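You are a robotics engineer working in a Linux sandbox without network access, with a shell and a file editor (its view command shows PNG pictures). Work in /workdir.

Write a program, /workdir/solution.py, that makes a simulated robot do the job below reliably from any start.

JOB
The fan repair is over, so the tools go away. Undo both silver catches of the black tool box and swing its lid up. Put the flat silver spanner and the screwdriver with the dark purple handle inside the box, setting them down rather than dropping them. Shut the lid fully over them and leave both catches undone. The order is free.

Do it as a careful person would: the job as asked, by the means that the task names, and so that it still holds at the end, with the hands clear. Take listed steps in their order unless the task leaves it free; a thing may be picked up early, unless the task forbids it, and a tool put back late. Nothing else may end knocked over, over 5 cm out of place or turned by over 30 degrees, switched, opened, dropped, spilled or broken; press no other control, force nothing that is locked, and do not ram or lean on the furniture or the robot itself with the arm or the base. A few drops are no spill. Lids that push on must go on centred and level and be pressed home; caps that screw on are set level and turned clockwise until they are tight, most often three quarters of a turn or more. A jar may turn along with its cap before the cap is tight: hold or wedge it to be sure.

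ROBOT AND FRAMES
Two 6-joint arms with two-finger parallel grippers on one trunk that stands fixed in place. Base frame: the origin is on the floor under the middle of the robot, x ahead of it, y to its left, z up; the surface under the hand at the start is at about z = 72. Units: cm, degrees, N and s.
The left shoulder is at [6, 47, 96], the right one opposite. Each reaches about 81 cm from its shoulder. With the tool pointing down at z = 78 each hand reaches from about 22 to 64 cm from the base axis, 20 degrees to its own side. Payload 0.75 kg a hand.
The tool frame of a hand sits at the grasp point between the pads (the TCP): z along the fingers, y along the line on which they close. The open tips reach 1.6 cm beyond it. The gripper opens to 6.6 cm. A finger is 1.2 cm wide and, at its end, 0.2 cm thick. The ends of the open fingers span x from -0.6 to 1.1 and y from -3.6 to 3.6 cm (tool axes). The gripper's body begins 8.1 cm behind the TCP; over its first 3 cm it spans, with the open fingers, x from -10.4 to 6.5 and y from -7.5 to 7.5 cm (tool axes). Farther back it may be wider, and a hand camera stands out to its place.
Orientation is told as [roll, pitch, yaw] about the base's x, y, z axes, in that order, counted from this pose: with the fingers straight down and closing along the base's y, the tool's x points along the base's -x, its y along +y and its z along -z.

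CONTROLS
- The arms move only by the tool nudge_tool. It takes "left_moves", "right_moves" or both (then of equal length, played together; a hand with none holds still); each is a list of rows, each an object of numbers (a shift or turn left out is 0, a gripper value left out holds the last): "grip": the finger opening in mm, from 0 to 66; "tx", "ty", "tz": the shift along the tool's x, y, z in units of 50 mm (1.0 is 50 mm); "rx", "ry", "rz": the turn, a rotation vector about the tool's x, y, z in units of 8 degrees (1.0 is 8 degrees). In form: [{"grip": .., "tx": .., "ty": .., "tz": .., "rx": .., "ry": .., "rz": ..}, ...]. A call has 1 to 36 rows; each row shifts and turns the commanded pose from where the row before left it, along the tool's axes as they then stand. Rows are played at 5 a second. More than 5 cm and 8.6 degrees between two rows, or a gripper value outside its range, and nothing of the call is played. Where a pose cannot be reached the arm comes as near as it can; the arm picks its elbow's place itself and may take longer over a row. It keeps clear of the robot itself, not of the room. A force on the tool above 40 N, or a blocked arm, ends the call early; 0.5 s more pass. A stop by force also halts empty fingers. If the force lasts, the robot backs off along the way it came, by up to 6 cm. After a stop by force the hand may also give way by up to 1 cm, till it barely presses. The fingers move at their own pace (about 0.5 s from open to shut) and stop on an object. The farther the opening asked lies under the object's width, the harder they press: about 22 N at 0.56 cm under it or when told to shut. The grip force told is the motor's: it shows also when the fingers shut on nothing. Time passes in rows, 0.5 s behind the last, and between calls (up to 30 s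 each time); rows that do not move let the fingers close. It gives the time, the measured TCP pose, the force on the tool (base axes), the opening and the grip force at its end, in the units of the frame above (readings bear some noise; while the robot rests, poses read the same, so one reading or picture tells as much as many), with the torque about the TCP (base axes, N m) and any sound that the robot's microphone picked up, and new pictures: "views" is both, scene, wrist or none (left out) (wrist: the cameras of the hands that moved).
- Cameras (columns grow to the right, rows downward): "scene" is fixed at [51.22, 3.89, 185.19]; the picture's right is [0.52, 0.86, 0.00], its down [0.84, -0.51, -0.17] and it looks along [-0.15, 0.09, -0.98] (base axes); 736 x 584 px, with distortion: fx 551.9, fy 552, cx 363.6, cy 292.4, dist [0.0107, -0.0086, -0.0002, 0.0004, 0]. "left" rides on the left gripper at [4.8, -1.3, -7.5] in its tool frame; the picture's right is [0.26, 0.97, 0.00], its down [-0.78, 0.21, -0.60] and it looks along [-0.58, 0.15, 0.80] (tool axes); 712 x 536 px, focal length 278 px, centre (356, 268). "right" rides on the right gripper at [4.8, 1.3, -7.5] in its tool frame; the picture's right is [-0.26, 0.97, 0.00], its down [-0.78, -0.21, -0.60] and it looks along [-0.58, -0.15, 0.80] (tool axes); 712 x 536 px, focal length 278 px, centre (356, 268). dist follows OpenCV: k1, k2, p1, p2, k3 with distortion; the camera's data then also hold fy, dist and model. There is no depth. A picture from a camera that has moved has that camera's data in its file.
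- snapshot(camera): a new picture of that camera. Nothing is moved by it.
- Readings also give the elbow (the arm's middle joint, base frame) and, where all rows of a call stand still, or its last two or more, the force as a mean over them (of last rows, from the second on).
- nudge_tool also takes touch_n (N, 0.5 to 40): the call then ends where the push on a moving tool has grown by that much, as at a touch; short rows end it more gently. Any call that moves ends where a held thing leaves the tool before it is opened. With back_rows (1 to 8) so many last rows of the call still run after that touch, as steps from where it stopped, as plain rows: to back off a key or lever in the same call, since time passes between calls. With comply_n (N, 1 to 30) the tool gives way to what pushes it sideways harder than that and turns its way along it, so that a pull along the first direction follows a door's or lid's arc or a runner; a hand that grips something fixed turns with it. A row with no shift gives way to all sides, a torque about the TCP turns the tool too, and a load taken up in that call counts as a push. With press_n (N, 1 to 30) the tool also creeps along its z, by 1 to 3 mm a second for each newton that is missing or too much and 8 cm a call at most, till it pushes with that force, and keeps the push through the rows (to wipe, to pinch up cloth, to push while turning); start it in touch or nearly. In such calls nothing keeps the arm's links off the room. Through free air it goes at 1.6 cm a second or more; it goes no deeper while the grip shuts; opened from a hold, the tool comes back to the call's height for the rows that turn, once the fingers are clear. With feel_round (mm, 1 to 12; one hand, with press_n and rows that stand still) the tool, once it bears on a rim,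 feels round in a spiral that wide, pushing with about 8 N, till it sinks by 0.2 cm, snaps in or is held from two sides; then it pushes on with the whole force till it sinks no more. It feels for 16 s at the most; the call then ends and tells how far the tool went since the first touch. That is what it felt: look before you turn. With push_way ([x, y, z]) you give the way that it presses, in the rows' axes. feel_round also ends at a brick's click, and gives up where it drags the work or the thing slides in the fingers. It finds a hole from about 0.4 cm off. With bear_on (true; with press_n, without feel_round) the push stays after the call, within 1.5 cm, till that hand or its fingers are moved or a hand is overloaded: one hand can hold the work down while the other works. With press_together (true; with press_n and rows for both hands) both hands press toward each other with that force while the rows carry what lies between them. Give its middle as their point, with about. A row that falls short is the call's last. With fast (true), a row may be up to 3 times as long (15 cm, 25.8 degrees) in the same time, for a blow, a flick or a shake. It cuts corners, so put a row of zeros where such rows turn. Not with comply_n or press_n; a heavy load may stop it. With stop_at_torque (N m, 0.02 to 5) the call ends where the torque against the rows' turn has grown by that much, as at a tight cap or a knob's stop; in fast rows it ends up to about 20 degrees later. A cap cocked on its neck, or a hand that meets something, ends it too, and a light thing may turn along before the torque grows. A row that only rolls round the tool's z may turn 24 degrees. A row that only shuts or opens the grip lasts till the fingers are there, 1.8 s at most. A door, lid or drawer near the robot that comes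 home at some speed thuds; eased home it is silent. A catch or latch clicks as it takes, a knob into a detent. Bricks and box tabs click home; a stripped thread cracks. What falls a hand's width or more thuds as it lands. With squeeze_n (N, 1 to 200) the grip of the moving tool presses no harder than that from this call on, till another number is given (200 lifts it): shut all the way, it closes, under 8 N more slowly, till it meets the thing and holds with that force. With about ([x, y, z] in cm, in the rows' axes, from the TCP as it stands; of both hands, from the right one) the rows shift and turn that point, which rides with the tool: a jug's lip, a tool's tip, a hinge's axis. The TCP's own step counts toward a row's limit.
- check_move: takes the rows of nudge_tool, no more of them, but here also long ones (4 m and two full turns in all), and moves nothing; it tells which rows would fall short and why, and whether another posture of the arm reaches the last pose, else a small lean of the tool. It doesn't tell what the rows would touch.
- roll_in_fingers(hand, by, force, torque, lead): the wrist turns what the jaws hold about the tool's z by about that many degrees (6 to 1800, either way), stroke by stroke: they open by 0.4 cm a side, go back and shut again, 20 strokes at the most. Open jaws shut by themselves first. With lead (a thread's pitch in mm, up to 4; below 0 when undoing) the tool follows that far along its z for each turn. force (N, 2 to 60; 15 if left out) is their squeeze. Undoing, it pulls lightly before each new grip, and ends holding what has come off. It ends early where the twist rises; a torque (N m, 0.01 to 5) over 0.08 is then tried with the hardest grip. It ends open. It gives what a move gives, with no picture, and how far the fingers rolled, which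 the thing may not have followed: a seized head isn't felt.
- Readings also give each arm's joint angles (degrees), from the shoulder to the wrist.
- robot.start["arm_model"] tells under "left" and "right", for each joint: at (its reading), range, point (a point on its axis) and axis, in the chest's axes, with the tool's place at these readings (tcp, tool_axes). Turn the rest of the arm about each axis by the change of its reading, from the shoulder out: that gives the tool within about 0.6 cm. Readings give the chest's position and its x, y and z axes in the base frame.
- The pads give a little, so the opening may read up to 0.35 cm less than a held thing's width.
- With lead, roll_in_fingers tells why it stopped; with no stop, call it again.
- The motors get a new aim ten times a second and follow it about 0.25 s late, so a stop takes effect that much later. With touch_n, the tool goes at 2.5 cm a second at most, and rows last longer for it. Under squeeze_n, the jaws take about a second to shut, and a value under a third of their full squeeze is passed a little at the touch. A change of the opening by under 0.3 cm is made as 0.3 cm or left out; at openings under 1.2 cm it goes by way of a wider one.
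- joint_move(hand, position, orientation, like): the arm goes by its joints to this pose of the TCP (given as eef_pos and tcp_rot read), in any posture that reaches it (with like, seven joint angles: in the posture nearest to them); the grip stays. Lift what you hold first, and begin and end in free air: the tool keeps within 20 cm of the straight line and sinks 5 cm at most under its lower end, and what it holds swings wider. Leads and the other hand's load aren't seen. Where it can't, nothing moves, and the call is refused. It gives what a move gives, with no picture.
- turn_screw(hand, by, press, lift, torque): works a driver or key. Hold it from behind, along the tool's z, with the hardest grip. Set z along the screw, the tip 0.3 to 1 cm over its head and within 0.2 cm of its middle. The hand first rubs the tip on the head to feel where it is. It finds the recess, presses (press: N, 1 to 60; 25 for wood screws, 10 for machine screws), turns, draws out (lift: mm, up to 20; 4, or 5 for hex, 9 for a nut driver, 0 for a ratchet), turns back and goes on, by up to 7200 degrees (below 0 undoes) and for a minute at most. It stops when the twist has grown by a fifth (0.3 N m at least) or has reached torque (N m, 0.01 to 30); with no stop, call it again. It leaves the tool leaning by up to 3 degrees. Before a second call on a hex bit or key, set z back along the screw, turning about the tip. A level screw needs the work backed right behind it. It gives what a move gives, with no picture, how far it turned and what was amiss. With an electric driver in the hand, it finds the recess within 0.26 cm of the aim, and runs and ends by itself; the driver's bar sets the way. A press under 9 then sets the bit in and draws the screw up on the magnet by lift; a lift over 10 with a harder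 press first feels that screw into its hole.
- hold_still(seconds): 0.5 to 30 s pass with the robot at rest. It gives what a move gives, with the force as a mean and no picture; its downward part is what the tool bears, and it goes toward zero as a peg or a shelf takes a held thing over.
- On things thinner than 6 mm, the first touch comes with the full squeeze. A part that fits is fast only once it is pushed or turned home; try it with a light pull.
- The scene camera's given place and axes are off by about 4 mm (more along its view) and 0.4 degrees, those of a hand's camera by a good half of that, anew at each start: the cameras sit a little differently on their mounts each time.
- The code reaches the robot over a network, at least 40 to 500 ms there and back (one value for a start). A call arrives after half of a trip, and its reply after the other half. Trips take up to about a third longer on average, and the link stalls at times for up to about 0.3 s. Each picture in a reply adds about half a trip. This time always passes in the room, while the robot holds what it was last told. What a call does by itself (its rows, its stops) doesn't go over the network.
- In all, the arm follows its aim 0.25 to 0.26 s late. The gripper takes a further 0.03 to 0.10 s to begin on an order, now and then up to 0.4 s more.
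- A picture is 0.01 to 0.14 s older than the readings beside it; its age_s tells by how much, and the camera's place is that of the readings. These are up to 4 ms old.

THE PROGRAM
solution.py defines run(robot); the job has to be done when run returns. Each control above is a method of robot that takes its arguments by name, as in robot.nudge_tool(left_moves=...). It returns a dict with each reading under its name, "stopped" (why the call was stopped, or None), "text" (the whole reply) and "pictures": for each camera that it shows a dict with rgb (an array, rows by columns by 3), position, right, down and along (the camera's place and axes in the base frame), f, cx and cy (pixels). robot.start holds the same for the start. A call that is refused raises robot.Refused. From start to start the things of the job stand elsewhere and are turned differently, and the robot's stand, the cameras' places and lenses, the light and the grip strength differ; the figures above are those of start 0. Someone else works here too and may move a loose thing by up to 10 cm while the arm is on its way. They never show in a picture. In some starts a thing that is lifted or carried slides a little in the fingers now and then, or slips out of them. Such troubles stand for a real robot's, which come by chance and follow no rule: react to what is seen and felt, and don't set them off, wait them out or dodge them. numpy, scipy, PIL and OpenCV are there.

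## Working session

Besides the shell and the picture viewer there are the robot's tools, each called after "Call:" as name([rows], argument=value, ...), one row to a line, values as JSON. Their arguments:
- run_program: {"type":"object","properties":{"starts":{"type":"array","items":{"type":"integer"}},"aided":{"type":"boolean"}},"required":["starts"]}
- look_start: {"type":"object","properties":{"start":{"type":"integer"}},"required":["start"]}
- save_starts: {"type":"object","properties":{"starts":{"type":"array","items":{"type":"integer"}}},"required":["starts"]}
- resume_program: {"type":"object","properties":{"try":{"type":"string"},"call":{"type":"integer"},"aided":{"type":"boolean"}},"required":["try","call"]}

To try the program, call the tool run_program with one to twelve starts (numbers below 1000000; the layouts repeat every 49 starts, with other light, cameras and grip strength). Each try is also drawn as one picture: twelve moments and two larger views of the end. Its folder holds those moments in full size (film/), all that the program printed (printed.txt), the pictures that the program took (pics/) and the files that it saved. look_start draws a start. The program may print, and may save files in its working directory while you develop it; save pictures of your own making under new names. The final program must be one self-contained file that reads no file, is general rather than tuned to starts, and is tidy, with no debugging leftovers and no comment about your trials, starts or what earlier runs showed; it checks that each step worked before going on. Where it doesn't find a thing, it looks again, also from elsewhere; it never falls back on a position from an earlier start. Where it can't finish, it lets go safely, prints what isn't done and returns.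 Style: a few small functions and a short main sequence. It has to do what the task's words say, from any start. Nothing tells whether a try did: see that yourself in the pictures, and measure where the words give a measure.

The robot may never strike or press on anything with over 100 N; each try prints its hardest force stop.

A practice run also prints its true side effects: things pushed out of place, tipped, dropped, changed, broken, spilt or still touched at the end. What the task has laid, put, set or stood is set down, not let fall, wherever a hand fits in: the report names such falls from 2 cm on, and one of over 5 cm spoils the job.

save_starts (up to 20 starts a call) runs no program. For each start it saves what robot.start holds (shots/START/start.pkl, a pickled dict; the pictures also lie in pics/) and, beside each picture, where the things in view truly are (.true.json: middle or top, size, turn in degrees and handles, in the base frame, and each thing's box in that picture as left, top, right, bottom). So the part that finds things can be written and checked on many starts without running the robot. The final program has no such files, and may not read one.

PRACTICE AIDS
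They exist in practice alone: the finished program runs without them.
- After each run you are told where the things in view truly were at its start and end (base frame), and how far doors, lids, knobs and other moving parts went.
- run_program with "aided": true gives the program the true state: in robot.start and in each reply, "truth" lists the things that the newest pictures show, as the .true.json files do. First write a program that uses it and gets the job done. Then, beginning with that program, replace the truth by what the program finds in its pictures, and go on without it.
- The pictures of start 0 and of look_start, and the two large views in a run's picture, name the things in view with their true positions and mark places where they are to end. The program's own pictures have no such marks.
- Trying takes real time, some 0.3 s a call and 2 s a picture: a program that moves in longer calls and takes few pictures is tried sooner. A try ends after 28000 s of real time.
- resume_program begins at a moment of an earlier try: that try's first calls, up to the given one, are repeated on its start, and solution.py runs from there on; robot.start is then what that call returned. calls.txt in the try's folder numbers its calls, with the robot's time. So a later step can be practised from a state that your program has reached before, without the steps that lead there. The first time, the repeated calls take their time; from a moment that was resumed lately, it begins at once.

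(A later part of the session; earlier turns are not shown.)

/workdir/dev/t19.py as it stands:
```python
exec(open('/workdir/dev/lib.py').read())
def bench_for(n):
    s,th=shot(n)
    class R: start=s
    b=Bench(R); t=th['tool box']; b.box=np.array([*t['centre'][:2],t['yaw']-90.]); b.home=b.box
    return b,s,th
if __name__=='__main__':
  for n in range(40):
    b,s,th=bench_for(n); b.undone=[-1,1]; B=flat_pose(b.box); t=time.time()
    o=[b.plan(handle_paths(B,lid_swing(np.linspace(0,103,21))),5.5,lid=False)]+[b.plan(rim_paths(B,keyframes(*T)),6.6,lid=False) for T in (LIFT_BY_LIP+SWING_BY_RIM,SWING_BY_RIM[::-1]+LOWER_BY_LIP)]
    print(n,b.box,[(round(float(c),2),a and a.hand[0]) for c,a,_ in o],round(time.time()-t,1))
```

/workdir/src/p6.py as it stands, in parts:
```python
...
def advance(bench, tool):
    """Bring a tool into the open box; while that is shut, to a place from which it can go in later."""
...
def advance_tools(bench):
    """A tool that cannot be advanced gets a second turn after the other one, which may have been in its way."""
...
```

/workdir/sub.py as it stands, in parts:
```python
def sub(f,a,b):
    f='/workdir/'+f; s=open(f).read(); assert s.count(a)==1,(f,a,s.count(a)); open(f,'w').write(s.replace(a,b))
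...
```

```bash
cd /workdir; cat src/p5.py
```

```text
# ---------------------------------------------------------------- the job

class Bench:
    """The robot and what it knows of the box."""

    def __init__(self, robot):
        self.robot, self.arms = robot, [Arm(robot, "left"), Arm(robot, "right")]
        self.scene_pose = None
        self.box, self.home, self.lid, self.undone = None, None, SHUT, []
        self.tools, self.lain = tools_to_put_away(), []     # lain: the spots where tools were first seen

    def blocks(self, clutter=3.5, with_lid=True, box=None):
        blocks = ROBOT + WALLS + table_top(clutter)
        if self.box is None:
            return blocks + table_top(22)
        return blocks + box_blocks(flat_pose(self.box if box is None else box), self.lid if with_lid else None, self.undone)

    def plan(self, paths, gap, box=None, lid=True):
        """The best of these paths (tool poses, costs) at the box; the fingertips are free to touch."""
        return best_path(self.arms, *paths, hand_shape(gap, 2), self.blocks(with_lid=lid, box=box))

    def park(self, but=None):
        for arm in self.arms:
            if arm is not but and abs(arm.joints - PARKED).max() > 10:
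                travel(arm, PARKED, self.blocks())

    def move(self, arm, goal, grip=None, **options):
        """Take one arm to a joint pose, with the other one out of its way."""
        self.park(but=arm)
        travel(arm, goal, self.blocks(), grip, **options)

    def scene(self):
        view = View(self.robot.snapshot(camera="scene")["pictures"]["scene"])
        view.pose = view.told if self.scene_pose is None else self.scene_pose
        return view

    def look(self):
        """With the arms out of the way, find the box anew and see whether its lid is open. Gives the picture."""
        self.park()
        for _ in range(3):
            view = self.scene()
            fits = {lid: find_box(view, lid, self.box, 12, 36) for lid in (SHUT, OPEN)}
            lid = max(fits, key=lambda state: fits[state][1])
            if fits[lid][1] > 0.35:
                self.box, self.lid = fits[lid][0], lid
                return view
        raise Unfinished("the tool box is lost from sight")

    def box_stayed(self, within):
        return corner_shift(find_box(self.scene(), self.lid, self.box, 12, 30)[0], self.box) < within

    def approach(self, planner, grip):
        """Bring an arm to the start of the planner's path; plan anew if the box has been moved meanwhile."""
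        trusted = False
        for _ in range(4):
            _, arm, path = planner()
            if arm is None:
                raise Unfinished("the tool box is out of reach")
            self.move(arm, path[0], grip)
            if trusted or self.box_stayed(1.2):
                arm.settle(path[0], 0.3)
                return arm, path
            before = self.box
            self.look()
            trusted, self.home = corner_shift(before, self.box) < 0.5, self.home + self.box - before
        raise Unfinished("the tool box does not stay in its place")


def corner_shift(first, second):
    corners = [(10, 20, 0), (-10, -20, 0), (10, -20, 0)]
    return np.linalg.norm(place(flat_pose(first), corners) - place(flat_pose(second), corners), axis=1).max()


def survey(bench):
    """Find the box, tell its front from its back, and calibrate arms and cameras on it."""
    for _ in range(3):
        bench.park()
        bench.box, share = find_box(bench.scene(), SHUT, (50, -5, 180), 30, 90)
        if share < 0.3:
            continue
        views = []
        for arm in bench.arms:
            for q in lookouts(arm, bench.box, bench.blocks(20)):
                travel(arm, q, bench.blocks(12), 6.6, views="wrist")
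                views.append(View(arm.reply["pictures"][arm.hand], arm))
            travel(arm, PARKED, bench.blocks(12))
        if not bench.box_stayed(1.8):
            continue
        scene = bench.scene()
        box, miss = calibrate(bench.arms, views, scene, bench.box)
        if miss < 1.5:
            box[2] -= 180 * (catch_shine(views, box) < 0.25)
            bench.box, bench.home, bench.scene_pose = box, box, scene.pose
            return
    raise Unfinished("the tool box was not found")


def slide_plan(bench, goal):
    return bench.plan(fork_paths(bench.box, goal), 6.6)


def slide_box(bench, goal):
    arm, path = bench.approach(lambda: slide_plan(bench, goal), 6.6)
    arm.follow(path[1:], pace=0.8, free=False)
    bench.look()


def catch_plan(bench, side, box):
    return bench.plan(catch_paths(flat_pose(box), side), 0, box)


def reachable_place(bench, side):
    """A place for the box near its own, clear of the tools and the robot, where this catch is well within reach."""
    moves = np.transpose(grid(np.arange(0, -13, -2), np.arange(-8, 9, 2), np.arange(-30, 31, 5)))
    things = np.vstack([tool.balls_in(np.eye(4)) for tool in bench.tools] + [(18, y, TABLE) for y in range(-60, 60)])
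    for move in sorted(moves, key=lambda step: abs(step) @ (4, 6, 1)):
        goal = bench.home + move + (-0.7, 0, 4 * np.sign(move[2]))
        room = distance([block(flat_pose(goal), (-10, -19.5, 0), (10, 19.5, 90))], things).min()
        if room > 1.5 and catch_plan(bench, side, bench.home + move)[1]:
            return goal
    raise Unfinished("a catch is out of reach")


def undo_catch(bench, side):
    for _ in range(6):
        if not catch_plan(bench, side, bench.box)[1]:
            slide_box(bench, reachable_place(bench, side))
            continue
        arm, path = bench.approach(lambda: catch_plan(bench, side, bench.box), 0)
        arm.follow(path[:2], pace=1)
        arm.settle(path[1])
        arm.heard = ""
        if not arm.follow(path[2:], pace=0.6, free=False):
            arm.follow(path[-3:], pace=1, free=False)
        bench.undone += [side] * ("click" in arm.heard)
        bench.look()
        if side in bench.undone:
            return
    raise Unfinished("a catch did not come undone")


def return_box(bench):
    """Slide the box back to its place if the work has shifted it."""
    for _ in range(3):
        astray = np.linalg.norm((bench.box - bench.home) / (2.5, 2.5, 10)) > 1
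        if astray and slide_plan(bench, bench.home)[1]:
            slide_box(bench, bench.home)


def lid_pace(angles):
    """The lid goes slowly where it is nearly shut."""
    return np.interp(angles, (6, 16), (0.25, 0.9))


def swing_by_handle(bench, planner, angles):
    arm, path = bench.approach(planner, 5.5)
    arm.follow(path[1:2], pace=1)
    arm.settle(path[1], 0.2)
    arm.follow(path[1:2], 0, free=False)
    held = 1.4 < arm.gap < 3.2 and arm.follow(path[1:-1], pace=lid_pace(angles), free=False)
    arm.follow([arm.joints], 5.5, free=False)
    arm.follow([path[-1 if held else 0]], pace=1)


def swing_by_rim(bench, table):
    keys = keyframes(*table)
    arm, path = bench.approach(lambda: bench.plan(rim_paths(flat_pose(bench.box), keys), 6.6, lid=False), keys[5, 0])
    arm.follow(path[1:], keys[5, 1:], lid_pace(keys[0, 1:]), free=False)


def swing_lid(bench, goal):
    """Open or shut the lid: by the carry handle if an arm can follow it all the way, else by the rim."""
    angles = np.linspace(0, 103, 21)[::1 if goal == OPEN else -1]

    def handle_plan():
        return bench.plan(handle_paths(flat_pose(bench.box), lid_swing(angles)), 5.5, lid=False)

    for _ in range(4):
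        bench.look()
        if bench.lid == goal:
            return
        if handle_plan()[1]:
            swing_by_handle(bench, handle_plan, angles)
        else:
            swing_by_rim(bench, LIFT_BY_LIP + SWING_BY_RIM if goal == OPEN else SWING_BY_RIM[::-1] + LOWER_BY_LIP)
        bench.lid = goal
    raise Unfinished("the lid did not follow")
```

```bash
cd /workdir; cat src/p6.py src/p7.py; cat dev/util.py dev/e20.py; cat summ.py par.sh
```

```text
def hand_view(bench, arm, target, pose):
    """A picture of a place from above, taken from as close to a joint pose as may be; nothing if out of reach."""
    q = viewpoints(arm, (*target[:2], TABLE), bench.blocks(), 1, 25, 23, 32)
    if not len(q):
        return None
    bench.move(arm, q[np.linalg.norm(q - pose, axis=1).argmin()], 6.6, views="wrist")
    return View(arm.reply["pictures"][arm.hand], arm)


def shows(view, tool, *where):
    """Note the tool's spot if the picture shows it."""
    spot, score = find_tool(view, tool, *where) if view else (None, 0)
    if score > SEEN:
        tool.seen_at(spot)
    return score > SEEN


def peer(bench, arm, tool, near, pose):
    return shows(hand_view(bench, arm, near, pose), tool, near, 22)


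def locate(bench, tool):
    """Find a tool in the scene picture, or else with the hands' cameras. Gives the scene picture."""
    view = bench.look()
    if shows(view, tool):
        return view
    places = [bench.box, *itertools.product((28, 42, 56), range(-30, 56, 14))]
    for near in places if tool.spot is None else [tool.spot] + places:
        if any(peer(bench, arm, tool, near, arm.joints) for arm in bench.arms[::1 if near[1] > 0 else -1]):
            return bench.look()
    raise Unfinished(f"the {tool.name} was not found")


def find_tools(bench):
    for tool in bench.tools:
        locate(bench, tool)
        bench.lain.append(tool.spot)


def lies_inside(bench, tool):
    return (abs(tool.balls_in(flat_pose(bench.box))[:, :2]) < (10.2, 19.7)).all()


def lid_corners(bench, lid):
    return place(flat_pose(bench.box) @ lid_swing(lid), np.transpose(grid([-10.5, 10.5], [-20, 20], [84.4, 89])))


def table_surface(bench, view, others):
    """The table round the box and the tools' first spots, out to its front edge and its left end, which follow its grain."""
    axes, stretch = rot(Z, across_grain(view)), [(-4, 0, 0), (4, 0, 0)]
    known = np.vstack([place(flat_pose(bench.home), np.transpose(grid([-9, 9], [-19, 19], [0]))),
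                       *place(flat_pose(np.transpose(bench.lain)), stretch)]) @ axes[:3, :3]
    (front, right, _), (_, left, _) = known.min(0), known.max(0)
    front += 4 - way_to_edge(view, axes @ shift(front + 2, (left + right) / 2, TABLE) @ rot(Z, 180))
    left += max(way_to_edge(view, axes @ shift(front + 28, left, TABLE) @ rot(Z, 90)) - 10, 0)
    rests = flat_pose(grid(np.arange(22, 60, 2), np.arange(-50, 50, 2), np.arange(0, 360, 20))) @ shift(z=TABLE)
    depth, side, _ = place(inverse(axes) @ rests, stretch).T
    beside_box = (abs(place(inverse(flat_pose(bench.box)), rests[:, :3, 3]))[:, :2] > (13, 23)).any(1)
    table = Surface(shift(40, 0, TABLE), rests[((depth > front) & (side > right) & (side < left)).all(0) & beside_box], others)
    table.map_things(view, lid_corners(bench, bench.lid))
    return table


def box_surface(bench, view, others):
    """The floor of the box; what lies on it shows only while the lid is open."""
    frame = flat_pose(bench.box) @ shift(z=FLOOR)
    floor = Surface(frame, frame @ flat_pose(grid(np.arange(-6, 6.1), np.arange(-12, 12.1, 1.5), np.arange(0, 360, 15))), others)
    if bench.lid == OPEN:
        floor.map_things(view, lid_corners(bench, OPEN))
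    return floor


def next_carry(bench, tool, view):
    """The first of the easiest series of carries into the box: (arm, hold, roll, next resting pose, roll there).

    A tool is set aside on the table first where that brings it into the other arm's reach, or out of the way of the
    lid or a catch. Gives nothing if the carries have to wait for the lid to be open, or may as well."""
    arms, here = bench.arms, flat_pose(tool.spot)[None] @ shift(z=TABLE)
    others = [other for other in bench.tools if other is not tool]
    floor, opened = box_surface(bench, view, others), box_blocks(flat_pose(bench.box), OPEN, (-1, 1))
    put = Handling(arms, tool, floor.free_rests(tool, opened, np.inf), rolls_up_to(30, 10, 1.5), ROBOT + opened, 0.3, floor)
    play = 1.0 if bench.lid == SHUT else 0.0        # the box may shift while it is opened
    now, later = bench.blocks(-5), ROBOT + WALLS + [(pose, half + play) for pose, half in opened]
    take = Handling(arms, tool, here, tool.rolls, later, 0.3)
    costs, early = take.costs + put.costs, False
    table = table_surface(bench, view, others)
    rests = table.free_rests(tool, now, 0.3)
    if costs.min() > 2 * SET_ASIDE_COST and len(rests):
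        rolls = [roll for roll in tool.rolls if roll[0] in (-15, 0, 15)]
        first = Handling(arms, tool, here, tool.rolls, now, 0.3)
        aside = Handling(arms, tool, rests, rolls_up_to(10, 10, 1.5), now, 0.8, table)
        soon = Handling(arms, tool, rests, rolls, now, 0.8, table).costs
        again = Handling(arms, tool, rests, rolls, later, 0.8, table).costs
        hidden = table.lookup(table.hidden_by(lid_corners(bench, OPEN)), place(inverse(table.frame), rests[:, :3, 3]))
        onward = SET_ASIDE_COST + 6.0 * hidden + (again + put.costs.min(-1, keepdims=True)).min((0, 1))
        twice = SET_ASIDE_COST + (soon + (aside.costs + onward).min(-1, keepdims=True)).min((0, 1))
        detours = first.costs + aside.costs + np.minimum(onward, twice)
        if detours.min() < costs.min():
            early = detours.min() + SET_ASIDE_COST < (take.costs + again + onward).min()
            take, put, costs = first, aside, detours
    if bench.lid == SHUT and not early:
        return None
    if costs.min() == np.inf:
        raise Unfinished(f"the {tool.name} is out of reach")
    best = hand, hold, rest = np.unravel_index(costs.argmin(), costs.shape)
    return arms[hand], HOLDS[hold], take.rolls[hand, hold, 0], put.rests[rest], put.rolls[best]


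def come_down(arm, path):
    """Lower the hand until it bears on something. Tells whether the way was free."""
    if arm.follow(path[1:-1], pace=1.5) and arm.short_of(path[-2]) < 1.3:
        arm.settle(path[-2], 0.15)
        if arm.follow([raised(path[-1], path, -0.3)], pace=0.5, free=False) or arm.short_of(path[-1]) < 1:
            return True
    arm.jams.append(arm.tool)
    return False


def go_up(arm, path):
    arm.follow(path[-2::-1] if arm.short_of(path[-1]) < 3 else path[:1], pace=1.2)


def raised(q, path, height):
    """A joint pose moved back along the last stretch of a hand's path."""
    return q + height / 2.5 * (path[-2] - path[-1])


def take_up(bench, arm, tool, path):
    """Tells whether the tool is held. Level jaws ease off the table before they shut; tilted jaws sink as they shut."""
    bench.move(arm, path[0], tool.opening)
    if come_down(arm, path):
        grasp = raised(arm.joints, path, 0.1 - 1.1 * abs(arm.tool[Z, Y]))
        arm.follow([grasp], free=False)
        arm.follow([grasp], 0, free=False)
        if arm.gap > 0.3 and not tool.held_by(arm):
            arm.follow([grasp], arm.gap + 1, free=False)
    go_up(arm, path)
    return arm.grip == 0 and tool.held_by(arm)


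def set_down(bench, arm, tool, hold, path, anyhow=False):
    """Tells whether the tool was let go at the path's end; anyhow lets go also where the hand is stopped above it."""
    bench.move(arm, path[0], load=[held_shape(tool, hold)])
    down = tool.held_by(arm) and (come_down(arm, path) or anyhow)
    if down:
        arm.follow([arm.joints], tool.opening, pace=0.3, free=False)
    go_up(arm, path)
    return down


def carry(bench, tool, sure, arm, hold, roll, rest, rest_roll):
    """Take a tool up where the hand's camera sees it and set it down at rest. Tells whether it is seen there."""
    def path_to(pose, at_roll):
        return joints_for(arm.side, hand_paths(tool, pose, hold, at_roll))

    planned = flat_pose(tool.spot) @ shift(z=TABLE)
    if not peer(bench, arm, tool, tool.spot, path_to(planned, roll)[0]) and not sure:
        return False
    seen = flat_pose(tool.spot) @ shift(z=TABLE)
    source = path_to(seen, roll)
    if step_size(inverse(planned) @ seen) > 2.5 or np.isnan(source).any() or not take_up(bench, arm, tool, source):
        return False
    try:
        if not set_down(bench, arm, tool, hold, path_to(rest, rest_roll)):
            return False
    finally:
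        if arm.grip == 0 and tool.held_by(arm):
            set_down(bench, arm, tool, hold, source, anyhow=True)
    tool.spot = np.r_[rest[:2, 3], angle_of(rest[1, 0], rest[0, 0])]
    return peer(bench, arm, tool, tool.spot, arm.joints)


def advance(bench, tool):
    """Bring a tool into the open box; while that is shut, to a place from which it can go in later."""
    before = None
    for _ in range(12):
        if tool.stowed:
            return
        view = locate(bench, tool)
        tool.stowed = lies_inside(bench, tool)
        step = not tool.stowed and next_carry(bench, tool, view)
        if not step:
            return
        sure, before = before is not None and corner_shift(before, tool.spot) < 2, tool.spot
        if carry(bench, tool, sure, *step):
            bench.look()
            tool.stowed = lies_inside(bench, tool)
    raise Unfinished(f"the {tool.name} could not be carried")


def advance_tools(bench):
    """A tool that cannot be advanced gets a second turn after the other one, which may have been in its way."""
    put_off = []
    for tool in bench.tools:
        try:
            advance(bench, tool)
        except Unfinished:
            put_off.append(tool)
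    for tool in put_off:
        advance(bench, tool)


def advance_tools(bench):
    for tool in bench.tools:
        advance(bench, tool)


def undo_catches(bench):
    for side in sorted((-1, 1), key=lambda side: catch_plan(bench, side, bench.box)[0]):
        undo_catch(bench, side)
    return_box(bench)


def open_lid(bench):
    advance_tools(bench)
    swing_lid(bench, OPEN)


def put_tools_in(bench):
    """If the open lid hides a tool or bars the way to it, the lid is shut once more while the tool is moved."""
    try:
        advance_tools(bench)
    except Unfinished:
        swing_lid(bench, SHUT)
        open_lid(bench)
        advance_tools(bench)


def shut_lid(bench):
    swing_lid(bench, SHUT)
    return_box(bench)


def withdraw(bench):
    """Open the hands and take them away from the table."""
    for arm in bench.arms:
        try:
            arm.follow([arm.joints], max(arm.gap, 4), free=False)
            travel(arm, PARKED, bench.blocks())
        except (Unfinished, bench.robot.Refused) as trouble:
            print(f"The {arm.hand} hand is not clear: {trouble}")


STEPS = [("find the box", survey), ("find the tools", find_tools), ("clear the tools out of the way", advance_tools),
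         ("undo the catches", undo_catches), ("open the lid", open_lid), ("put the tools in", put_tools_in),
         ("shut the lid", shut_lid)]


def run(robot):
    bench = Bench(robot)
    for done, (_, step) in enumerate(STEPS):
        try:
            step(bench)
        except (Unfinished, robot.Refused) as trouble:
            print(f"Stopped: {trouble}. Not done: {', '.join(name for name, _ in STEPS[done:])}.")
            withdraw(bench)
            return
    print("Both tools are in the box, the lid is shut and the catches are undone.")

import pickle
np.set_printoptions(precision=2, suppress=True, linewidth=190)
def truth(r): return {x['name']:x for x in r['truth']}
def true_box(th):
    l,r,p=[np.array(th[k]['pivot']) for k in ('left tool box catch','right tool box catch','tool box lid')]
    c=((l+r)/2+p)/2; a=(l-r)[:2]; n=((l+r)/2-p)[:2]
    return np.array([c[0],c[1],np.degrees(np.angle(complex(*n)+complex(*a)*1j))])
def save_state(b,name):
    pickle.dump(({k:([(t.spot,t.stowed) for t in v] if k=='tools' else v) for k,v in vars(b).items() if k not in('robot','arms')},[{k:({kk:vv for kk,vv in v.items() if kk not in('pictures','truth')} if k=='reply' else v) for k,v in vars(a).items() if k!='robot'} for a in b.arms]),open(name+'.pkl','wb'))
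    print('saved',name,'t',max(a.reply['t'] for a in b.arms))
def load_state(robot,name):
    b=Bench(robot); d,A=pickle.load(open(name,'rb'))
    for t,s in zip(b.tools,d.pop('tools',[])): t.spot,t.stowed=s if isinstance(s,tuple) else (s,False)
    vars(b).update(d)
    for a,x in zip(b.arms,A): vars(a).update(x)
    return b
def state(r):
    if 'truth' not in r: return ''
    th=truth(r); return ' '.join([f"{k[:5] if 'catch' in k else 'lid'} {v['now']}" for k,v in th.items() if 'now' in v]+[f"{k[-5:]} {v['centre']} {v['yaw']} t{v['tilt']}" for k,v in th.items() if k in('tool box','spanner','cross-head screwdriver')])
def show(b,arm,tag,goal=None):
    B=inverse(flat_pose(b.box)); r=arm.reply
    tip=(B@arm.tool@PAD)[:3,3]; e='' if goal is None else tip-(B@link_poses(arm.side,goal)[2]@PAD)[:3,3]
    print(tag,arm.hand[0],'t',r['t'],'tip',tip,'err',e,'F',B[:3,:3]@r[arm.hand+'_force'],'gap',arm.gap,state(r),arm.heard,r['stopped'] or '')
def short(r):
    if 'truth' not in r: return ''
    th=truth(r); o=[f"{k[:1] if 'catch' in k else 'lid'} {v['now']}" for k,v in th.items() if 'now' in v and 'tool box' in k]
    return ' '.join(o+[f"{k[-3:]} {v['centre']} {v['yaw']} t{v['tilt']}" for k,v in th.items() if k in('tool box',)])
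def tools_state(r):
    if 'truth' not in r: return ''
    return ' '.join(f"{k[-3:]} {v['centre']} {v['yaw']} t{v['tilt']}" for k,v in truth(r).items() if k in('spanner','cross-head screwdriver'))
LOG=[]; LAST={}
def logview(tag,b,v): 
    if v: LOG.append(dict(tag=tag,box=b.box,lid=b.lid,rgb=v.rgb,lens=v.lens,pose=v.pose,hand=v.arm and v.arm.hand,spots=[t.spot for t in b.tools])); pickle.dump(LOG,open('views.pkl','wb'))
_print=print
def trace():
    global print
    out=open('trace.txt','w')
    def print(*a):
        _print(*a,file=out,flush=True)
        if str(a[0])[:4] in('Stop','Both','The '): _print(*a)
    import sys,time
    global find_tool, next_carry, hand_view, calibrate
    cal=calibrate
    def calibrate(arms,views,*a):
        r=cal(arms,views,*a); print('cal',len(views),r,[x.errors[:6].round(1) for x in arms]); return r
    play=Arm.play; look=Bench.look; ft=find_tool; nc=next_carry; hv=hand_view
    def p(self,points,free,**o):
        h=len(self.heard); g=self.gap; ok=play(self,points,free,**o); r=self.reply; who=sys._getframe(2).f_code.co_name
        for k,v in (truth(r) if 'truth' in r else {}).items():
            if 'centre' in v and 'box ' not in k:
                c=np.array(v['centre']); held=k in('spanner','cross-head screwdriver') and (g<4.6 or self.gap<4.6) and np.linalg.norm(c-self.tool[:3,3])<12
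                if k in LAST and not held and np.linalg.norm(c-LAST[k])>(3 if k=='tool box' else 1.5): print('MOVED',k,LAST[k],c,who,r['t'])
                LAST[k]=c
        if not ok: print('TEXT',[l for l in r['text'].splitlines() if 'row' in l or '_force' in l and l.startswith(self.hand)],self.joints.round())
        if not free or not ok or len(self.heard)>h or (who!='settle' and abs(points[:,6]).max()==0 and abs(g-self.gap)>0.3):
            e=(self.tool@PAD)[:3,3]-(link_poses(self.side,points[-1,:6])[2]@PAD)[:3,3]
            print('  ',who,self.hand[0],r['t'],'err',e.round(1),'gap',self.gap,tools_state(r) if who in('take_up','set_down','come_down','travel') else short(r),self.heard[h:],'' if ok else 'NOT OK %s'%r['stopped'])
        return ok
    def l(self):
        o=self.box,self.lid; v=look(self)
        if corner_shift(o[0],self.box)>0.4 or o[1]!=self.lid: print(' look',self.box,self.lid,[round(float(find_box(v,s,self.box,3,6)[1]),2) for s in(SHUT,OPEN)])
        if self.lid==OPEN: logview('look',self,v)
        return v
    def f(view,tool,*a):
        s=ft(view,tool,*a); print(' find',tool.name[:3],view.arm and view.arm.hand[0],s[0] if s[0] is None else s[0].round(1),round(float(s[1]),2)); return s
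    def n(b,tool,view):
        t=time.time(); s=nc(b,tool,view)
        print(' next',tool.name[:3],s and '%s %s %d -> %s %d %d'%(s[0].hand[0],s[1],s[2],s[3][:3,3].round(1),angle_of(s[3][1,0],s[3][0,0]),s[4]),'%.0fs'%(time.time()-t)); return s
    def h(b,*a):
        v=hv(b,*a); logview('hand',b,v); return v
    Arm.play=p; Bench.look=l; find_tool=f; next_carry=n; hand_view=h
    def wrap(i,name,step):
        def g(b):
            step(b); save_state(b,'s%d'%i); print('==',name,b.box)
        return name,g
    STEPS[:]=[wrap(i,*x) for i,x in enumerate(STEPS)]
def resume(robot,path):
    global Bench
    b=load_state(robot,path); B=Bench; i=int(path[-5]); del STEPS[:i+1]; Bench=lambda robot:b; _run(robot)
_run=run
def run(robot):
    trace(); _run(robot)
import sys,glob,re,os
for pat in sys.argv[1:]:
  for d in sorted(glob.glob(f'/workdir/runs/{pat}*'),key=lambda s:(s.split('/')[-1][:3],int(s.split('start')[-1]))):
    if not os.path.exists(d+'/trace.txt'): print(d,'no trace'); continue
    L=open(d+'/trace.txt').read().splitlines(); T='\n'.join(L)
    cal=re.findall(r'float64\(([\d.]{4})',T)
    finds=re.findall(r'find (\w+) (\w+) .* ([\d.]+)$',T,re.M)
    low=min([(float(s),t,h) for t,h,s in finds] or [0])
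    print('##',d.split('/')[-1],'cal',cal,'low',low,'slides',len(re.findall(r'slide_box.*\n look',T)),'rim' if 'swing_by_rim' in T else '','handle' if 'swing_by_handle' in T else '','clicks',T.count('click'),'takes',T.count('take_up'),'sets',T.count('set_down'))
    for l in L:
        if re.search('NOT OK|MOVED|TEXT|thud|Stopped|not clear|Trace',l): print('     ',l[:250])
        elif l.startswith(' next') and 'None' not in l: print('   ',l)
        elif 'set_down' in l: print('      ',re.sub(r'\s+',' ',l)[:150])
#!/bin/bash
# par.sh script args... : split the args over two processes
export OMP_NUM_THREADS=1 OPENBLAS_NUM_THREADS=1; s=$1; shift; a=(); b=(); i=0
for x in "$@"; do if ((i%2)); then b+=($x); else a+=($x); fi; ((i++)); done
python $s "${a[@]}" > v/1.txt 2>&1 & python $s "${b[@]}" > v/2.txt 2>&1; wait; cat v/1.txt v/2.txt | sort -n -s
```

```bash
cd /workdir; cat > /tmp/ed.py <<'E'
from sub import *
sub('src/p7.py','''def advance_tools(bench):
    for tool in bench.tools:
        advance(bench, tool)


def undo_catches''','''def undo_catches''') if 'def advance_tools' in open('src/p7.py').read() else sub('src/p6.py','''def advance_tools(bench):
    for tool in bench.tools:
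        advance(bench, tool)
''','')
E
PYTHONPATH=/workdir python /tmp/ed.py; grep -n "def advance_tools" src/*.py; head -20 src/p7.py; tail -20 src/p6.py; cat dev/t23.py; cat sub.py mk.sh
```

```text
src/p6.py:191:def advance_tools(bench):
def undo_catches(bench):
    for side in sorted((-1, 1), key=lambda side: catch_plan(bench, side, bench.box)[0]):
        undo_catch(bench, side)
    return_box(bench)


def open_lid(bench):
    advance_tools(bench)
    swing_lid(bench, OPEN)


def put_tools_in(bench):
    """If the open lid hides a tool or bars the way to it, the lid is shut once more while the tool is moved."""
    try:
        advance_tools(bench)
    except Unfinished:
        swing_lid(bench, SHUT)
        open_lid(bench)
        advance_tools(bench)

            return
        sure, before = before is not None and corner_shift(before, tool.spot) < 2, tool.spot
        if carry(bench, tool, sure, *step):
            bench.look()
            tool.stowed = lies_inside(bench, tool)
    raise Unfinished(f"the {tool.name} could not be carried")


def advance_tools(bench):
    """A tool that cannot be advanced gets a second turn after the other one, which may have been in its way."""
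    put_off = []
    for tool in bench.tools:
        try:
            advance(bench, tool)
        except Unfinished:
            put_off.append(tool)
    for tool in put_off:
        advance(bench, tool)


exec(open('/workdir/dev/t19.py').read().split("if __name__")[0])
import copy
s=st('runs/017_start0/s3.pkl'); v0=sview('runs/017_start0/pics/072_scene.png',s); box0=s['box']
def contents(B): return [block(B,(-7.6,4.3,72),(-3.6,11.5,79))],[block(B,(1.7,-1,72),(7.4,16.3,73.7)),block(B,(-4.8,-15.8,72),(4.8,-6.2,74.8))]
def spot_of(th,tool):
    t=th['spanner' if tool.name=='spanner' else 'cross-head screwdriver']; return np.array([*t['centre'][:2],t['yaw']])
_bs=box_surface
def box_surface(b,view,o):
    v=copy.copy(v0); v.pose=flat_pose(b.box)@inverse(flat_pose(box0))@v0.pose
    global lid_corners
    return _bs(b,v,o)
for n in map(int,sys.argv[1:]):
    b,s,th=bench_for(n); B=flat_pose(b.box); view=View(s['pictures']['scene']); t=time.time()
    for tool in b.tools: tool.spot=spot_of(th,tool); b.lain.append(tool.spot)
    o=[]
    for b.undone,b.lid in (([],SHUT),([-1,1],OPEN)):
      todo=list(b.tools)
      for tool in todo:
        for _ in range(4):
            try: step=next_carry(b,tool,view)
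            except Unfinished as e: o.append(f'| {"put off" if todo.count(tool)<2 else "!!!"} {tool.name[:2]} lid {b.lid}'); todo+=[tool]*(todo.count(tool)<2); break
            if step is None: break
            arm,hold,roll,rest,rr=step; tool.spot=np.r_[rest[:2,3],angle_of(rest[1,0],rest[0,0])]
            d=f'| {"O" if b.lid else "S"} {tool.name[:2]} {arm.hand[0]} {hold[0]},{roll:.0f}>{rr:.0f} '
            if lies_inside(b,tool):
                P=inverse(B)@rest; H=hand_paths(tool,rest,hold,rr); sh=np.vstack([hand_shape(tool.opening),held_shape(tool,hold)])
                o.append(d+"BOX %.0f,%.0f,%.0f (%.1f %.1f)"%(*P[:2,3],angle_of(P[1,0],P[0,0]),*[(distance(x,place(H,sh[:,:3]))-sh[:,3]).min() for x in contents(B)])); break
            o.append(d+'%.0f,%.0f,%.0f'%tuple(tool.spot))
    print(n,'%.0fs'%(time.time()-t),*o,flush=True)
def sub(f,a,b):
    f='/workdir/'+f; s=open(f).read(); assert s.count(a)==1,(f,a,s.count(a)); open(f,'w').write(s.replace(a,b))
def between(f,a,z,b):
    f='/workdir/'+f; s=open(f).read(); assert s.count(a)==1,(f,a,s.count(a)); i=s.index(a); j=s.index(z,i) if z else len(s); open(f,'w').write(s[:i]+b+s[j:])
#!/bin/bash
cd /workdir; cat src/p*.py dev/util.py dev/$1.py > solution.py; python -m py_compile solution.py
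```

```bash
cd /workdir; ./mk.sh e20; time timeout 570 ./par.sh dev/t23.py $(seq 0 2 38)
```

```text
0 26s | O sp l -10,0>-10 26,12,-80 | O sp r 20,0>10 BOX 0,-2,150 (-0.7 0.1) | O sc r 10,5>10 BOX -2,4,75 (-0.2 0.9)
2 25s | S sc l 30,35>10 26,16,100 | O sp l -10,0>30 BOX -3,2,60 (1.4 -0.6) | O sc l 30,20>20 BOX 0,-1,-30 (0.5 0.4)
4 11s | O sp l -20,0>-20 BOX 0,-2,165 (2.6 0.1) | O sc r 10,20>10 BOX -2,6,90 (-1.0 0.7)
6 22s | S sc l 0,-10>0 46,24,-120 | O sp l 10,0>0 BOX 0,9,105 (-1.1 -1.4) | O sc l -20,0>-20 BOX 1,-2,-45 (-2.0 0.4)
8 31s | O sp l -10,0>0 56,46,-120 | O sp l -20,0>-20 BOX 0,-2,150 (0.9 -0.1) | O sc r -10,-30>-10 BOX 3,-2,-60 (0.1 -0.8)
10 22s | O sp l 0,0>0 30,8,-80 | O sp r 20,0>10 BOX 0,-2,150 (-0.7 0.1) | O sc r 10,30>10 BOX -2,5,75 (-0.2 0.9)
12 23s | S sc l 0,-15>0 50,34,100 | O sp l 10,-3>0 BOX 0,9,105 (-1.1 -1.4) | O sc l -20,0>-20 BOX 1,-2,-45 (-2.0 0.4)
14 25s | S sc l 0,35>0 48,28,-120 | O sp l 20,0>10 BOX 0,-1,-30 (0.9 0.2) | O sc l -20,0>30 BOX -2,6,75 (0.3 0.8)
16 24s | S sc l -10,-5>0 48,36,60 | O sp l -20,0>-20 BOX -0,-1,-30 (-1.1 -0.1) | O sc l 10,0>0 BOX -1,8,90 (-2.0 -0.2)
18 29s | O sp l -10,0>0 50,30,80 | O sp l -20,0>-20 BOX 0,-2,165 (2.6 0.1) | O sc r 10,0>10 BOX -2,6,90 (-1.0 0.7)
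20 41s | S sp l -40,3>0 42,-2,-100 | S sp r 10,0>0 58,-50,60 | S sc r 0,0>0 54,-48,-120 | O sp r 10,0>0 BOX -0,-1,150 (0.7 0.1) | O sc r 0,0>10 BOX -2,5,75 (0.5 0.9)
22 25s | O sp l -10,0>0 30,4,-40 | O sp r -10,0>10 BOX 0,0,165 (0.7 -1.2) | O sc r 10,0>20 BOX -3,5,75 (0.1 1.3)
24 27s | S sc l -10,-20>0 44,34,100 | O sp l 10,0>0 BOX 0,9,105 (-1.1 -1.4) | O sc l -10,0>-30 BOX 0,-2,-30 (-1.2 0.5)
26 38s | S sc r 30,5>0 30,8,-100 | O sp l 0,0>0 28,16,-100 | O sp r 30,0>-20 BOX -3,3,-105 (0.5 0.5) | O sc r 20,15>10 BOX 3,-1,-60 (0.9 -0.8)
28 12s | S sc l 10,0>0 38,28,0 | O sp l 10,0>-30 BOX -3,2,-120 (1.4 -0.4) | O sc l -10,15>30 BOX -3,4,75 (0.4 1.1)
30 11s | O sp l -30,0>-20 BOX 0,-2,150 (0.9 -0.3) | O sc r -10,0>-10 BOX 1,6,-75 (-0.5 -0.6)
32 11s | O sp l -10,0>20 BOX -3,2,60 (0.8 -0.5) | O sc l -20,20>10 BOX -2,6,90 (0.6 0.7)
34 15s | S sc l 0,15>0 44,34,-160 | O sp l -10,0>20 BOX -3,2,75 (0.6 -0.8) | O sc l -20,0>10 BOX -2,6,90 (0.6 0.7)
36 8s | O sp l -30,0>-20 BOX 0,-2,150 (0.9 -0.3) | O sc r -10,0>-10 BOX 1,6,-75 (-0.5 -0.6)
38 11s | O sp l 10,-3>-20 BOX -3,2,-105 (0.6 -0.8) | O sc r 10,5>10 BOX -2,6,90 (-1.0 0.7)
real	3m42.019s
user	6m58.790s
sys	0m6.401s
```

Call:
run_program(starts=[20,26,0,4,35,24], aided=true)

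```text
start 20: the program ran to its end; ended at 513 s after 169 calls; force stops 0; side effects: none; picture: runs/034_start20/film.png
truly, at the start (base frame, cm): left tool box catch middle [40.0, -42.2, 84.3], turned to 0.0 degrees (shut 0.0, open 100.0); right tool box catch middle [58.2, -29.1, 84.3], turned to 0.0 degrees (shut 0.0, open 100.0); tool box lid middle [42.6, -26.5, 88.7], turned to -0.0 degrees (shut 0.0, open 105.0); spanner middle [63.1, 18.9, 72.4], turned -83.0 degrees; tool box middle [42.6, -26.5, 78.1], turned 36.0 degrees; cross-head screwdriver middle [30.4, -5.6, 73.5], turned -146.0 degrees
truly, at the end (base frame, cm): left tool box catch middle [40.8, -43.2, 81.4], turned to 100.0 degrees (shut 0.0, open 100.0); right tool box catch middle [59.0, -30.1, 81.4], turned to 100.0 degrees (shut 0.0, open 100.0); tool box lid middle [32.3, -12.2, 93.8], turned to 105.0 degrees (shut 0.0, open 105.0); spanner middle [59.2, -49.6, 72.4], turned 82.0 degrees; tool box middle [42.6, -26.5, 78.1], turned 36.0 degrees; cross-head screwdriver middle [55.5, -50.3, 73.3], turned -99.0 degrees
truly, parts that move: left tool box catch turns from 0 (shut) to 100 (open) degrees: 0 at the start, 0 to 100 on the way, 100 at the end; right tool box catch turns from 0 (shut) to 100 (open) degrees: 0 at the start, 0 to 100 on the way, 100 at the end; tool box lid turns from 0 (shut) to 105 (open) degrees: -0 at the start, -0 to 105 on the way, 105 at the end; rim ring clip turns from 0 (shut) to 80 (open) degrees: 80 at the start, 80 to 80 on the way, 80 at the end
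Stopped: the lid did not follow. Not done: open the lid, put the tools in, shut the lid.

start 26: the program ran to its end; ended at 683 s after 198 calls; force stops 0; side effects: none; picture: runs/034_start26/film.png
truly, at the start (base frame, cm): left tool box catch middle [59.1, -31.1, 84.3], turned to 0.0 degrees (shut 0.0, open 100.0); right tool box catch middle [60.7, -8.7, 84.3], turned to 0.0 degrees (shut 0.0, open 100.0); tool box lid middle [48.7, -19.1, 88.7], turned to -0.0 degrees (shut 0.0, open 105.0); spanner middle [41.3, 23.0, 72.4], turned -147.0 degrees; tool box middle [48.6, -19.1, 78.1], turned 86.0 degrees; cross-head screwdriver middle [26.7, -14.8, 73.5], turned 67.0 degrees
truly, at the end (base frame, cm): left tool box catch middle [58.7, -31.6, 81.4], turned to 100.0 degrees (shut 0.0, open 100.0); right tool box catch middle [61.1, -9.3, 81.4], turned to 100.0 degrees (shut 0.0, open 100.0); tool box lid middle [30.0, -17.3, 93.8], turned to 105.0 degrees (shut 0.0, open 105.0); spanner middle [41.3, 23.0, 72.4], turned -147.0 degrees; tool box middle [47.5, -19.2, 78.1], turned 84.0 degrees; cross-head screwdriver middle [44.1, -22.4, 73.7], turned -126.0 degrees
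truly, parts that move: left tool box catch turns from 0 (shut) to 100 (open) degrees: 0 at the start, 0 to 100 on the way, 100 at the end; right tool box catch turns from 0 (shut) to 100 (open) degrees: 0 at the start, 0 to 100 on the way, 100 at the end; tool box lid turns from 0 (shut) to 105 (open) degrees: -0 at the start, -0 to 105 on the way, 105 at the end
Stopped: the spanner is out of reach. Not done: put the tools in, shut the lid.

start 0: the program ran to its end; ended at 571 s after 164 calls; force stops 0; side effects: none; picture: runs/034_start0/film.png
truly, at the start (base frame, cm): left tool box catch middle [34.6, 1.2, 84.3], turned to 0.0 degrees (shut 0.0, open 100.0); right tool box catch middle [34.6, -21.2, 84.3], turned to 0.0 degrees (shut 0.0, open 100.0); tool box lid middle [45.8, -10.0, 88.7], turned to -0.0 degrees (shut 0.0, open 105.0); spanner middle [35.7, 32.0, 72.4], turned -126.0 degrees; tool box middle [45.9, -10.0, 78.1], turned -90.0 degrees; cross-head screwdriver middle [27.9, -8.3, 73.5], turned -88.0 degrees
truly, at the end (base frame, cm): left tool box catch middle [32.7, 0.8, 81.4], turned to 100.0 degrees (shut 0.0, open 100.0); right tool box catch middle [33.0, -21.6, 81.4], turned to 100.0 degrees (shut 0.0, open 100.0); tool box lid middle [45.3, -10.2, 88.7], turned to -0.0 degrees (shut 0.0, open 105.0); spanner middle [44.5, -7.6, 72.8], turned -13.0 degrees; tool box middle [45.4, -10.2, 78.1], turned -89.0 degrees; cross-head screwdriver middle [48.3, -16.2, 73.5], turned -90.0 degrees
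truly, parts that move: left tool box catch turns from 0 (shut) to 100 (open) degrees: 0 at the start, 0 to 100 on the way, 100 at the end; right tool box catch turns from 0 (shut) to 100 (open) degrees: 0 at the start, 0 to 100 on the way, 100 at the end; tool box lid turns from 0 (shut) to 105 (open) degrees: -0 at the start, -0 to 105 on the way, -0 at the end; rim ring clip turns from 0 (shut) to 80 (open) degrees: 80 at the start, 80 to 80 on the way, 80 at the end
Both tools are in the box, the lid is shut and the catches are undone.

start 4: the program ran to its end; ended at 443 s after 138 calls; force stops 0; side effects: none; picture: runs/034_start4/film.png
truly, at the start (base frame, cm): left tool box catch middle [39.6, 6.2, 84.3], turned to 0.0 degrees (shut 0.0, open 100.0); right tool box catch middle [39.6, -16.2, 84.3], turned to 0.0 degrees (shut 0.0, open 100.0); tool box lid middle [50.8, -5.0, 88.7], turned to -0.0 degrees (shut 0.0, open 105.0); spanner middle [39.8, 20.7, 72.4], turned -7.0 degrees; tool box middle [50.9, -5.0, 78.1], turned -90.0 degrees; cross-head screwdriver middle [33.6, -0.7, 73.5], turned -71.0 degrees
truly, at the end (base frame, cm): left tool box catch middle [37.8, 4.3, 81.4], turned to 100.0 degrees (shut 0.0, open 100.0); right tool box catch middle [38.4, -18.1, 81.4], turned to 100.0 degrees (shut 0.0, open 100.0); tool box lid middle [50.5, -6.6, 88.7], turned to -0.0 degrees (shut 0.0, open 105.0); spanner middle [51.3, -6.3, 72.8], turned -13.0 degrees; tool box middle [50.6, -6.6, 78.1], turned -89.0 degrees; cross-head screwdriver middle [53.9, -13.2, 73.6], turned -89.0 degrees
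truly, parts that move: left tool box catch turns from 0 (shut) to 100 (open) degrees: 0 at the start, 0 to 100 on the way, 100 at the end; right tool box catch turns from 0 (shut) to 100 (open) degrees: 0 at the start, 0 to 100 on the way, 100 at the end; tool box lid turns from 0 (shut) to 105 (open) degrees: -0 at the start, -0 to 105 on the way, -0 at the end; right table drawer slides from 0 (shut) to 300 (open) mm: 0 at the start, 0 to 0 on the way, 0 at the end; left table drawer slides from 0 (shut) to 300 (open) mm: 0 at the start, 0 to 0 on the way, 0 at the end
Both tools are in the box, the lid is shut and the catches are undone.

start 35: the program ran to its end; ended at 536 s after 164 calls; force stops 0; side effects: none; picture: runs/034_start35/film.png
truly, at the start (base frame, cm): left tool box catch middle [40.7, -3.1, 84.3], turned to 0.0 degrees (shut 0.0, open 100.0); right tool box catch middle [40.5, -25.5, 84.3], turned to 0.0 degrees (shut 0.0, open 100.0); tool box lid middle [51.8, -14.4, 88.7], turned to -0.0 degrees (shut 0.0, open 105.0); spanner middle [33.4, 27.1, 72.4], turned 45.0 degrees; tool box middle [51.9, -14.4, 78.1], turned -91.0 degrees; cross-head screwdriver middle [36.9, -8.1, 73.5], turned -89.0 degrees
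truly, at the end (base frame, cm): left tool box catch middle [39.2, -3.3, 81.4], turned to 100.0 degrees (shut 0.0, open 100.0); right tool box catch middle [39.2, -25.7, 81.4], turned to 100.0 degrees (shut 0.0, open 100.0); tool box lid middle [51.7, -14.5, 88.7], turned to -0.0 degrees (shut 0.0, open 105.0); spanner middle [52.9, -12.9, 72.8], turned -30.0 degrees; tool box middle [51.7, -14.5, 78.1], turned -90.0 degrees
truly, parts that move: left tool box catch turns from 0 (shut) to 100 (open) degrees: 0 at the start, 0 to 100 on the way, 100 at the end; right tool box catch turns from 0 (shut) to 100 (open) degrees: 0 at the start, 0 to 100 on the way, 100 at the end; tool box lid turns from 0 (shut) to 105 (open) degrees: -0 at the start, -0 to 105 on the way, -0 at the end; right table drawer slides from 0 (shut) to 300 (open) mm: 0 at the start, 0 to 0 on the way, 0 at the end
Both tools are in the box, the lid is shut and the catches are undone.

start 24: the program ran to its end; ended at 981 s after 201 calls; force stops 0; side effects: none; picture: runs/034_start24/film.png
truly, at the start (base frame, cm): left tool box catch middle [56.0, -15.8, 84.3], turned to 0.0 degrees (shut 0.0, open 100.0); right tool box catch middle [56.0, 6.6, 84.3], turned to 0.0 degrees (shut 0.0, open 100.0); tool box lid middle [44.8, -4.5, 88.7], turned to -0.0 degrees (shut 0.0, open 105.0); spanner middle [36.5, 30.4, 72.4], turned -79.0 degrees; tool box middle [44.7, -4.5, 78.1], turned 90.0 degrees; cross-head screwdriver middle [21.6, -7.4, 73.5], turned -93.0 degrees
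truly, at the end (base frame, cm): left tool box catch middle [56.0, -15.8, 84.3], turned to 0.0 degrees (shut 0.0, open 100.0); right tool box catch middle [56.0, 6.6, 84.3], turned to 0.0 degrees (shut 0.0, open 100.0); tool box lid middle [44.8, -4.5, 88.7], turned to -0.0 degrees (shut 0.0, open 105.0); spanner middle [36.5, 30.4, 72.4], turned -79.0 degrees; tool box middle [44.7, -4.5, 78.1], turned 90.0 degrees; cross-head screwdriver middle [20.5, -7.4, 73.3], turned -94.0 degrees
truly, parts that move: left tool box catch turns from 0 (shut) to 100 (open) degrees: 0 at the start, 0 to 0 on the way, 0 at the end; right tool box catch turns from 0 (shut) to 100 (open) degrees: 0 at the start, 0 to 0 on the way, 0 at the end; tool box lid turns from 0 (shut) to 105 (open) degrees: -0 at the start, -0 to -0 on the way, -0 at the end
Stopped: the screwdriver could not be carried. Not done: clear the tools out of the way, undo the catches, open the lid, put the tools in, shut the lid.
```

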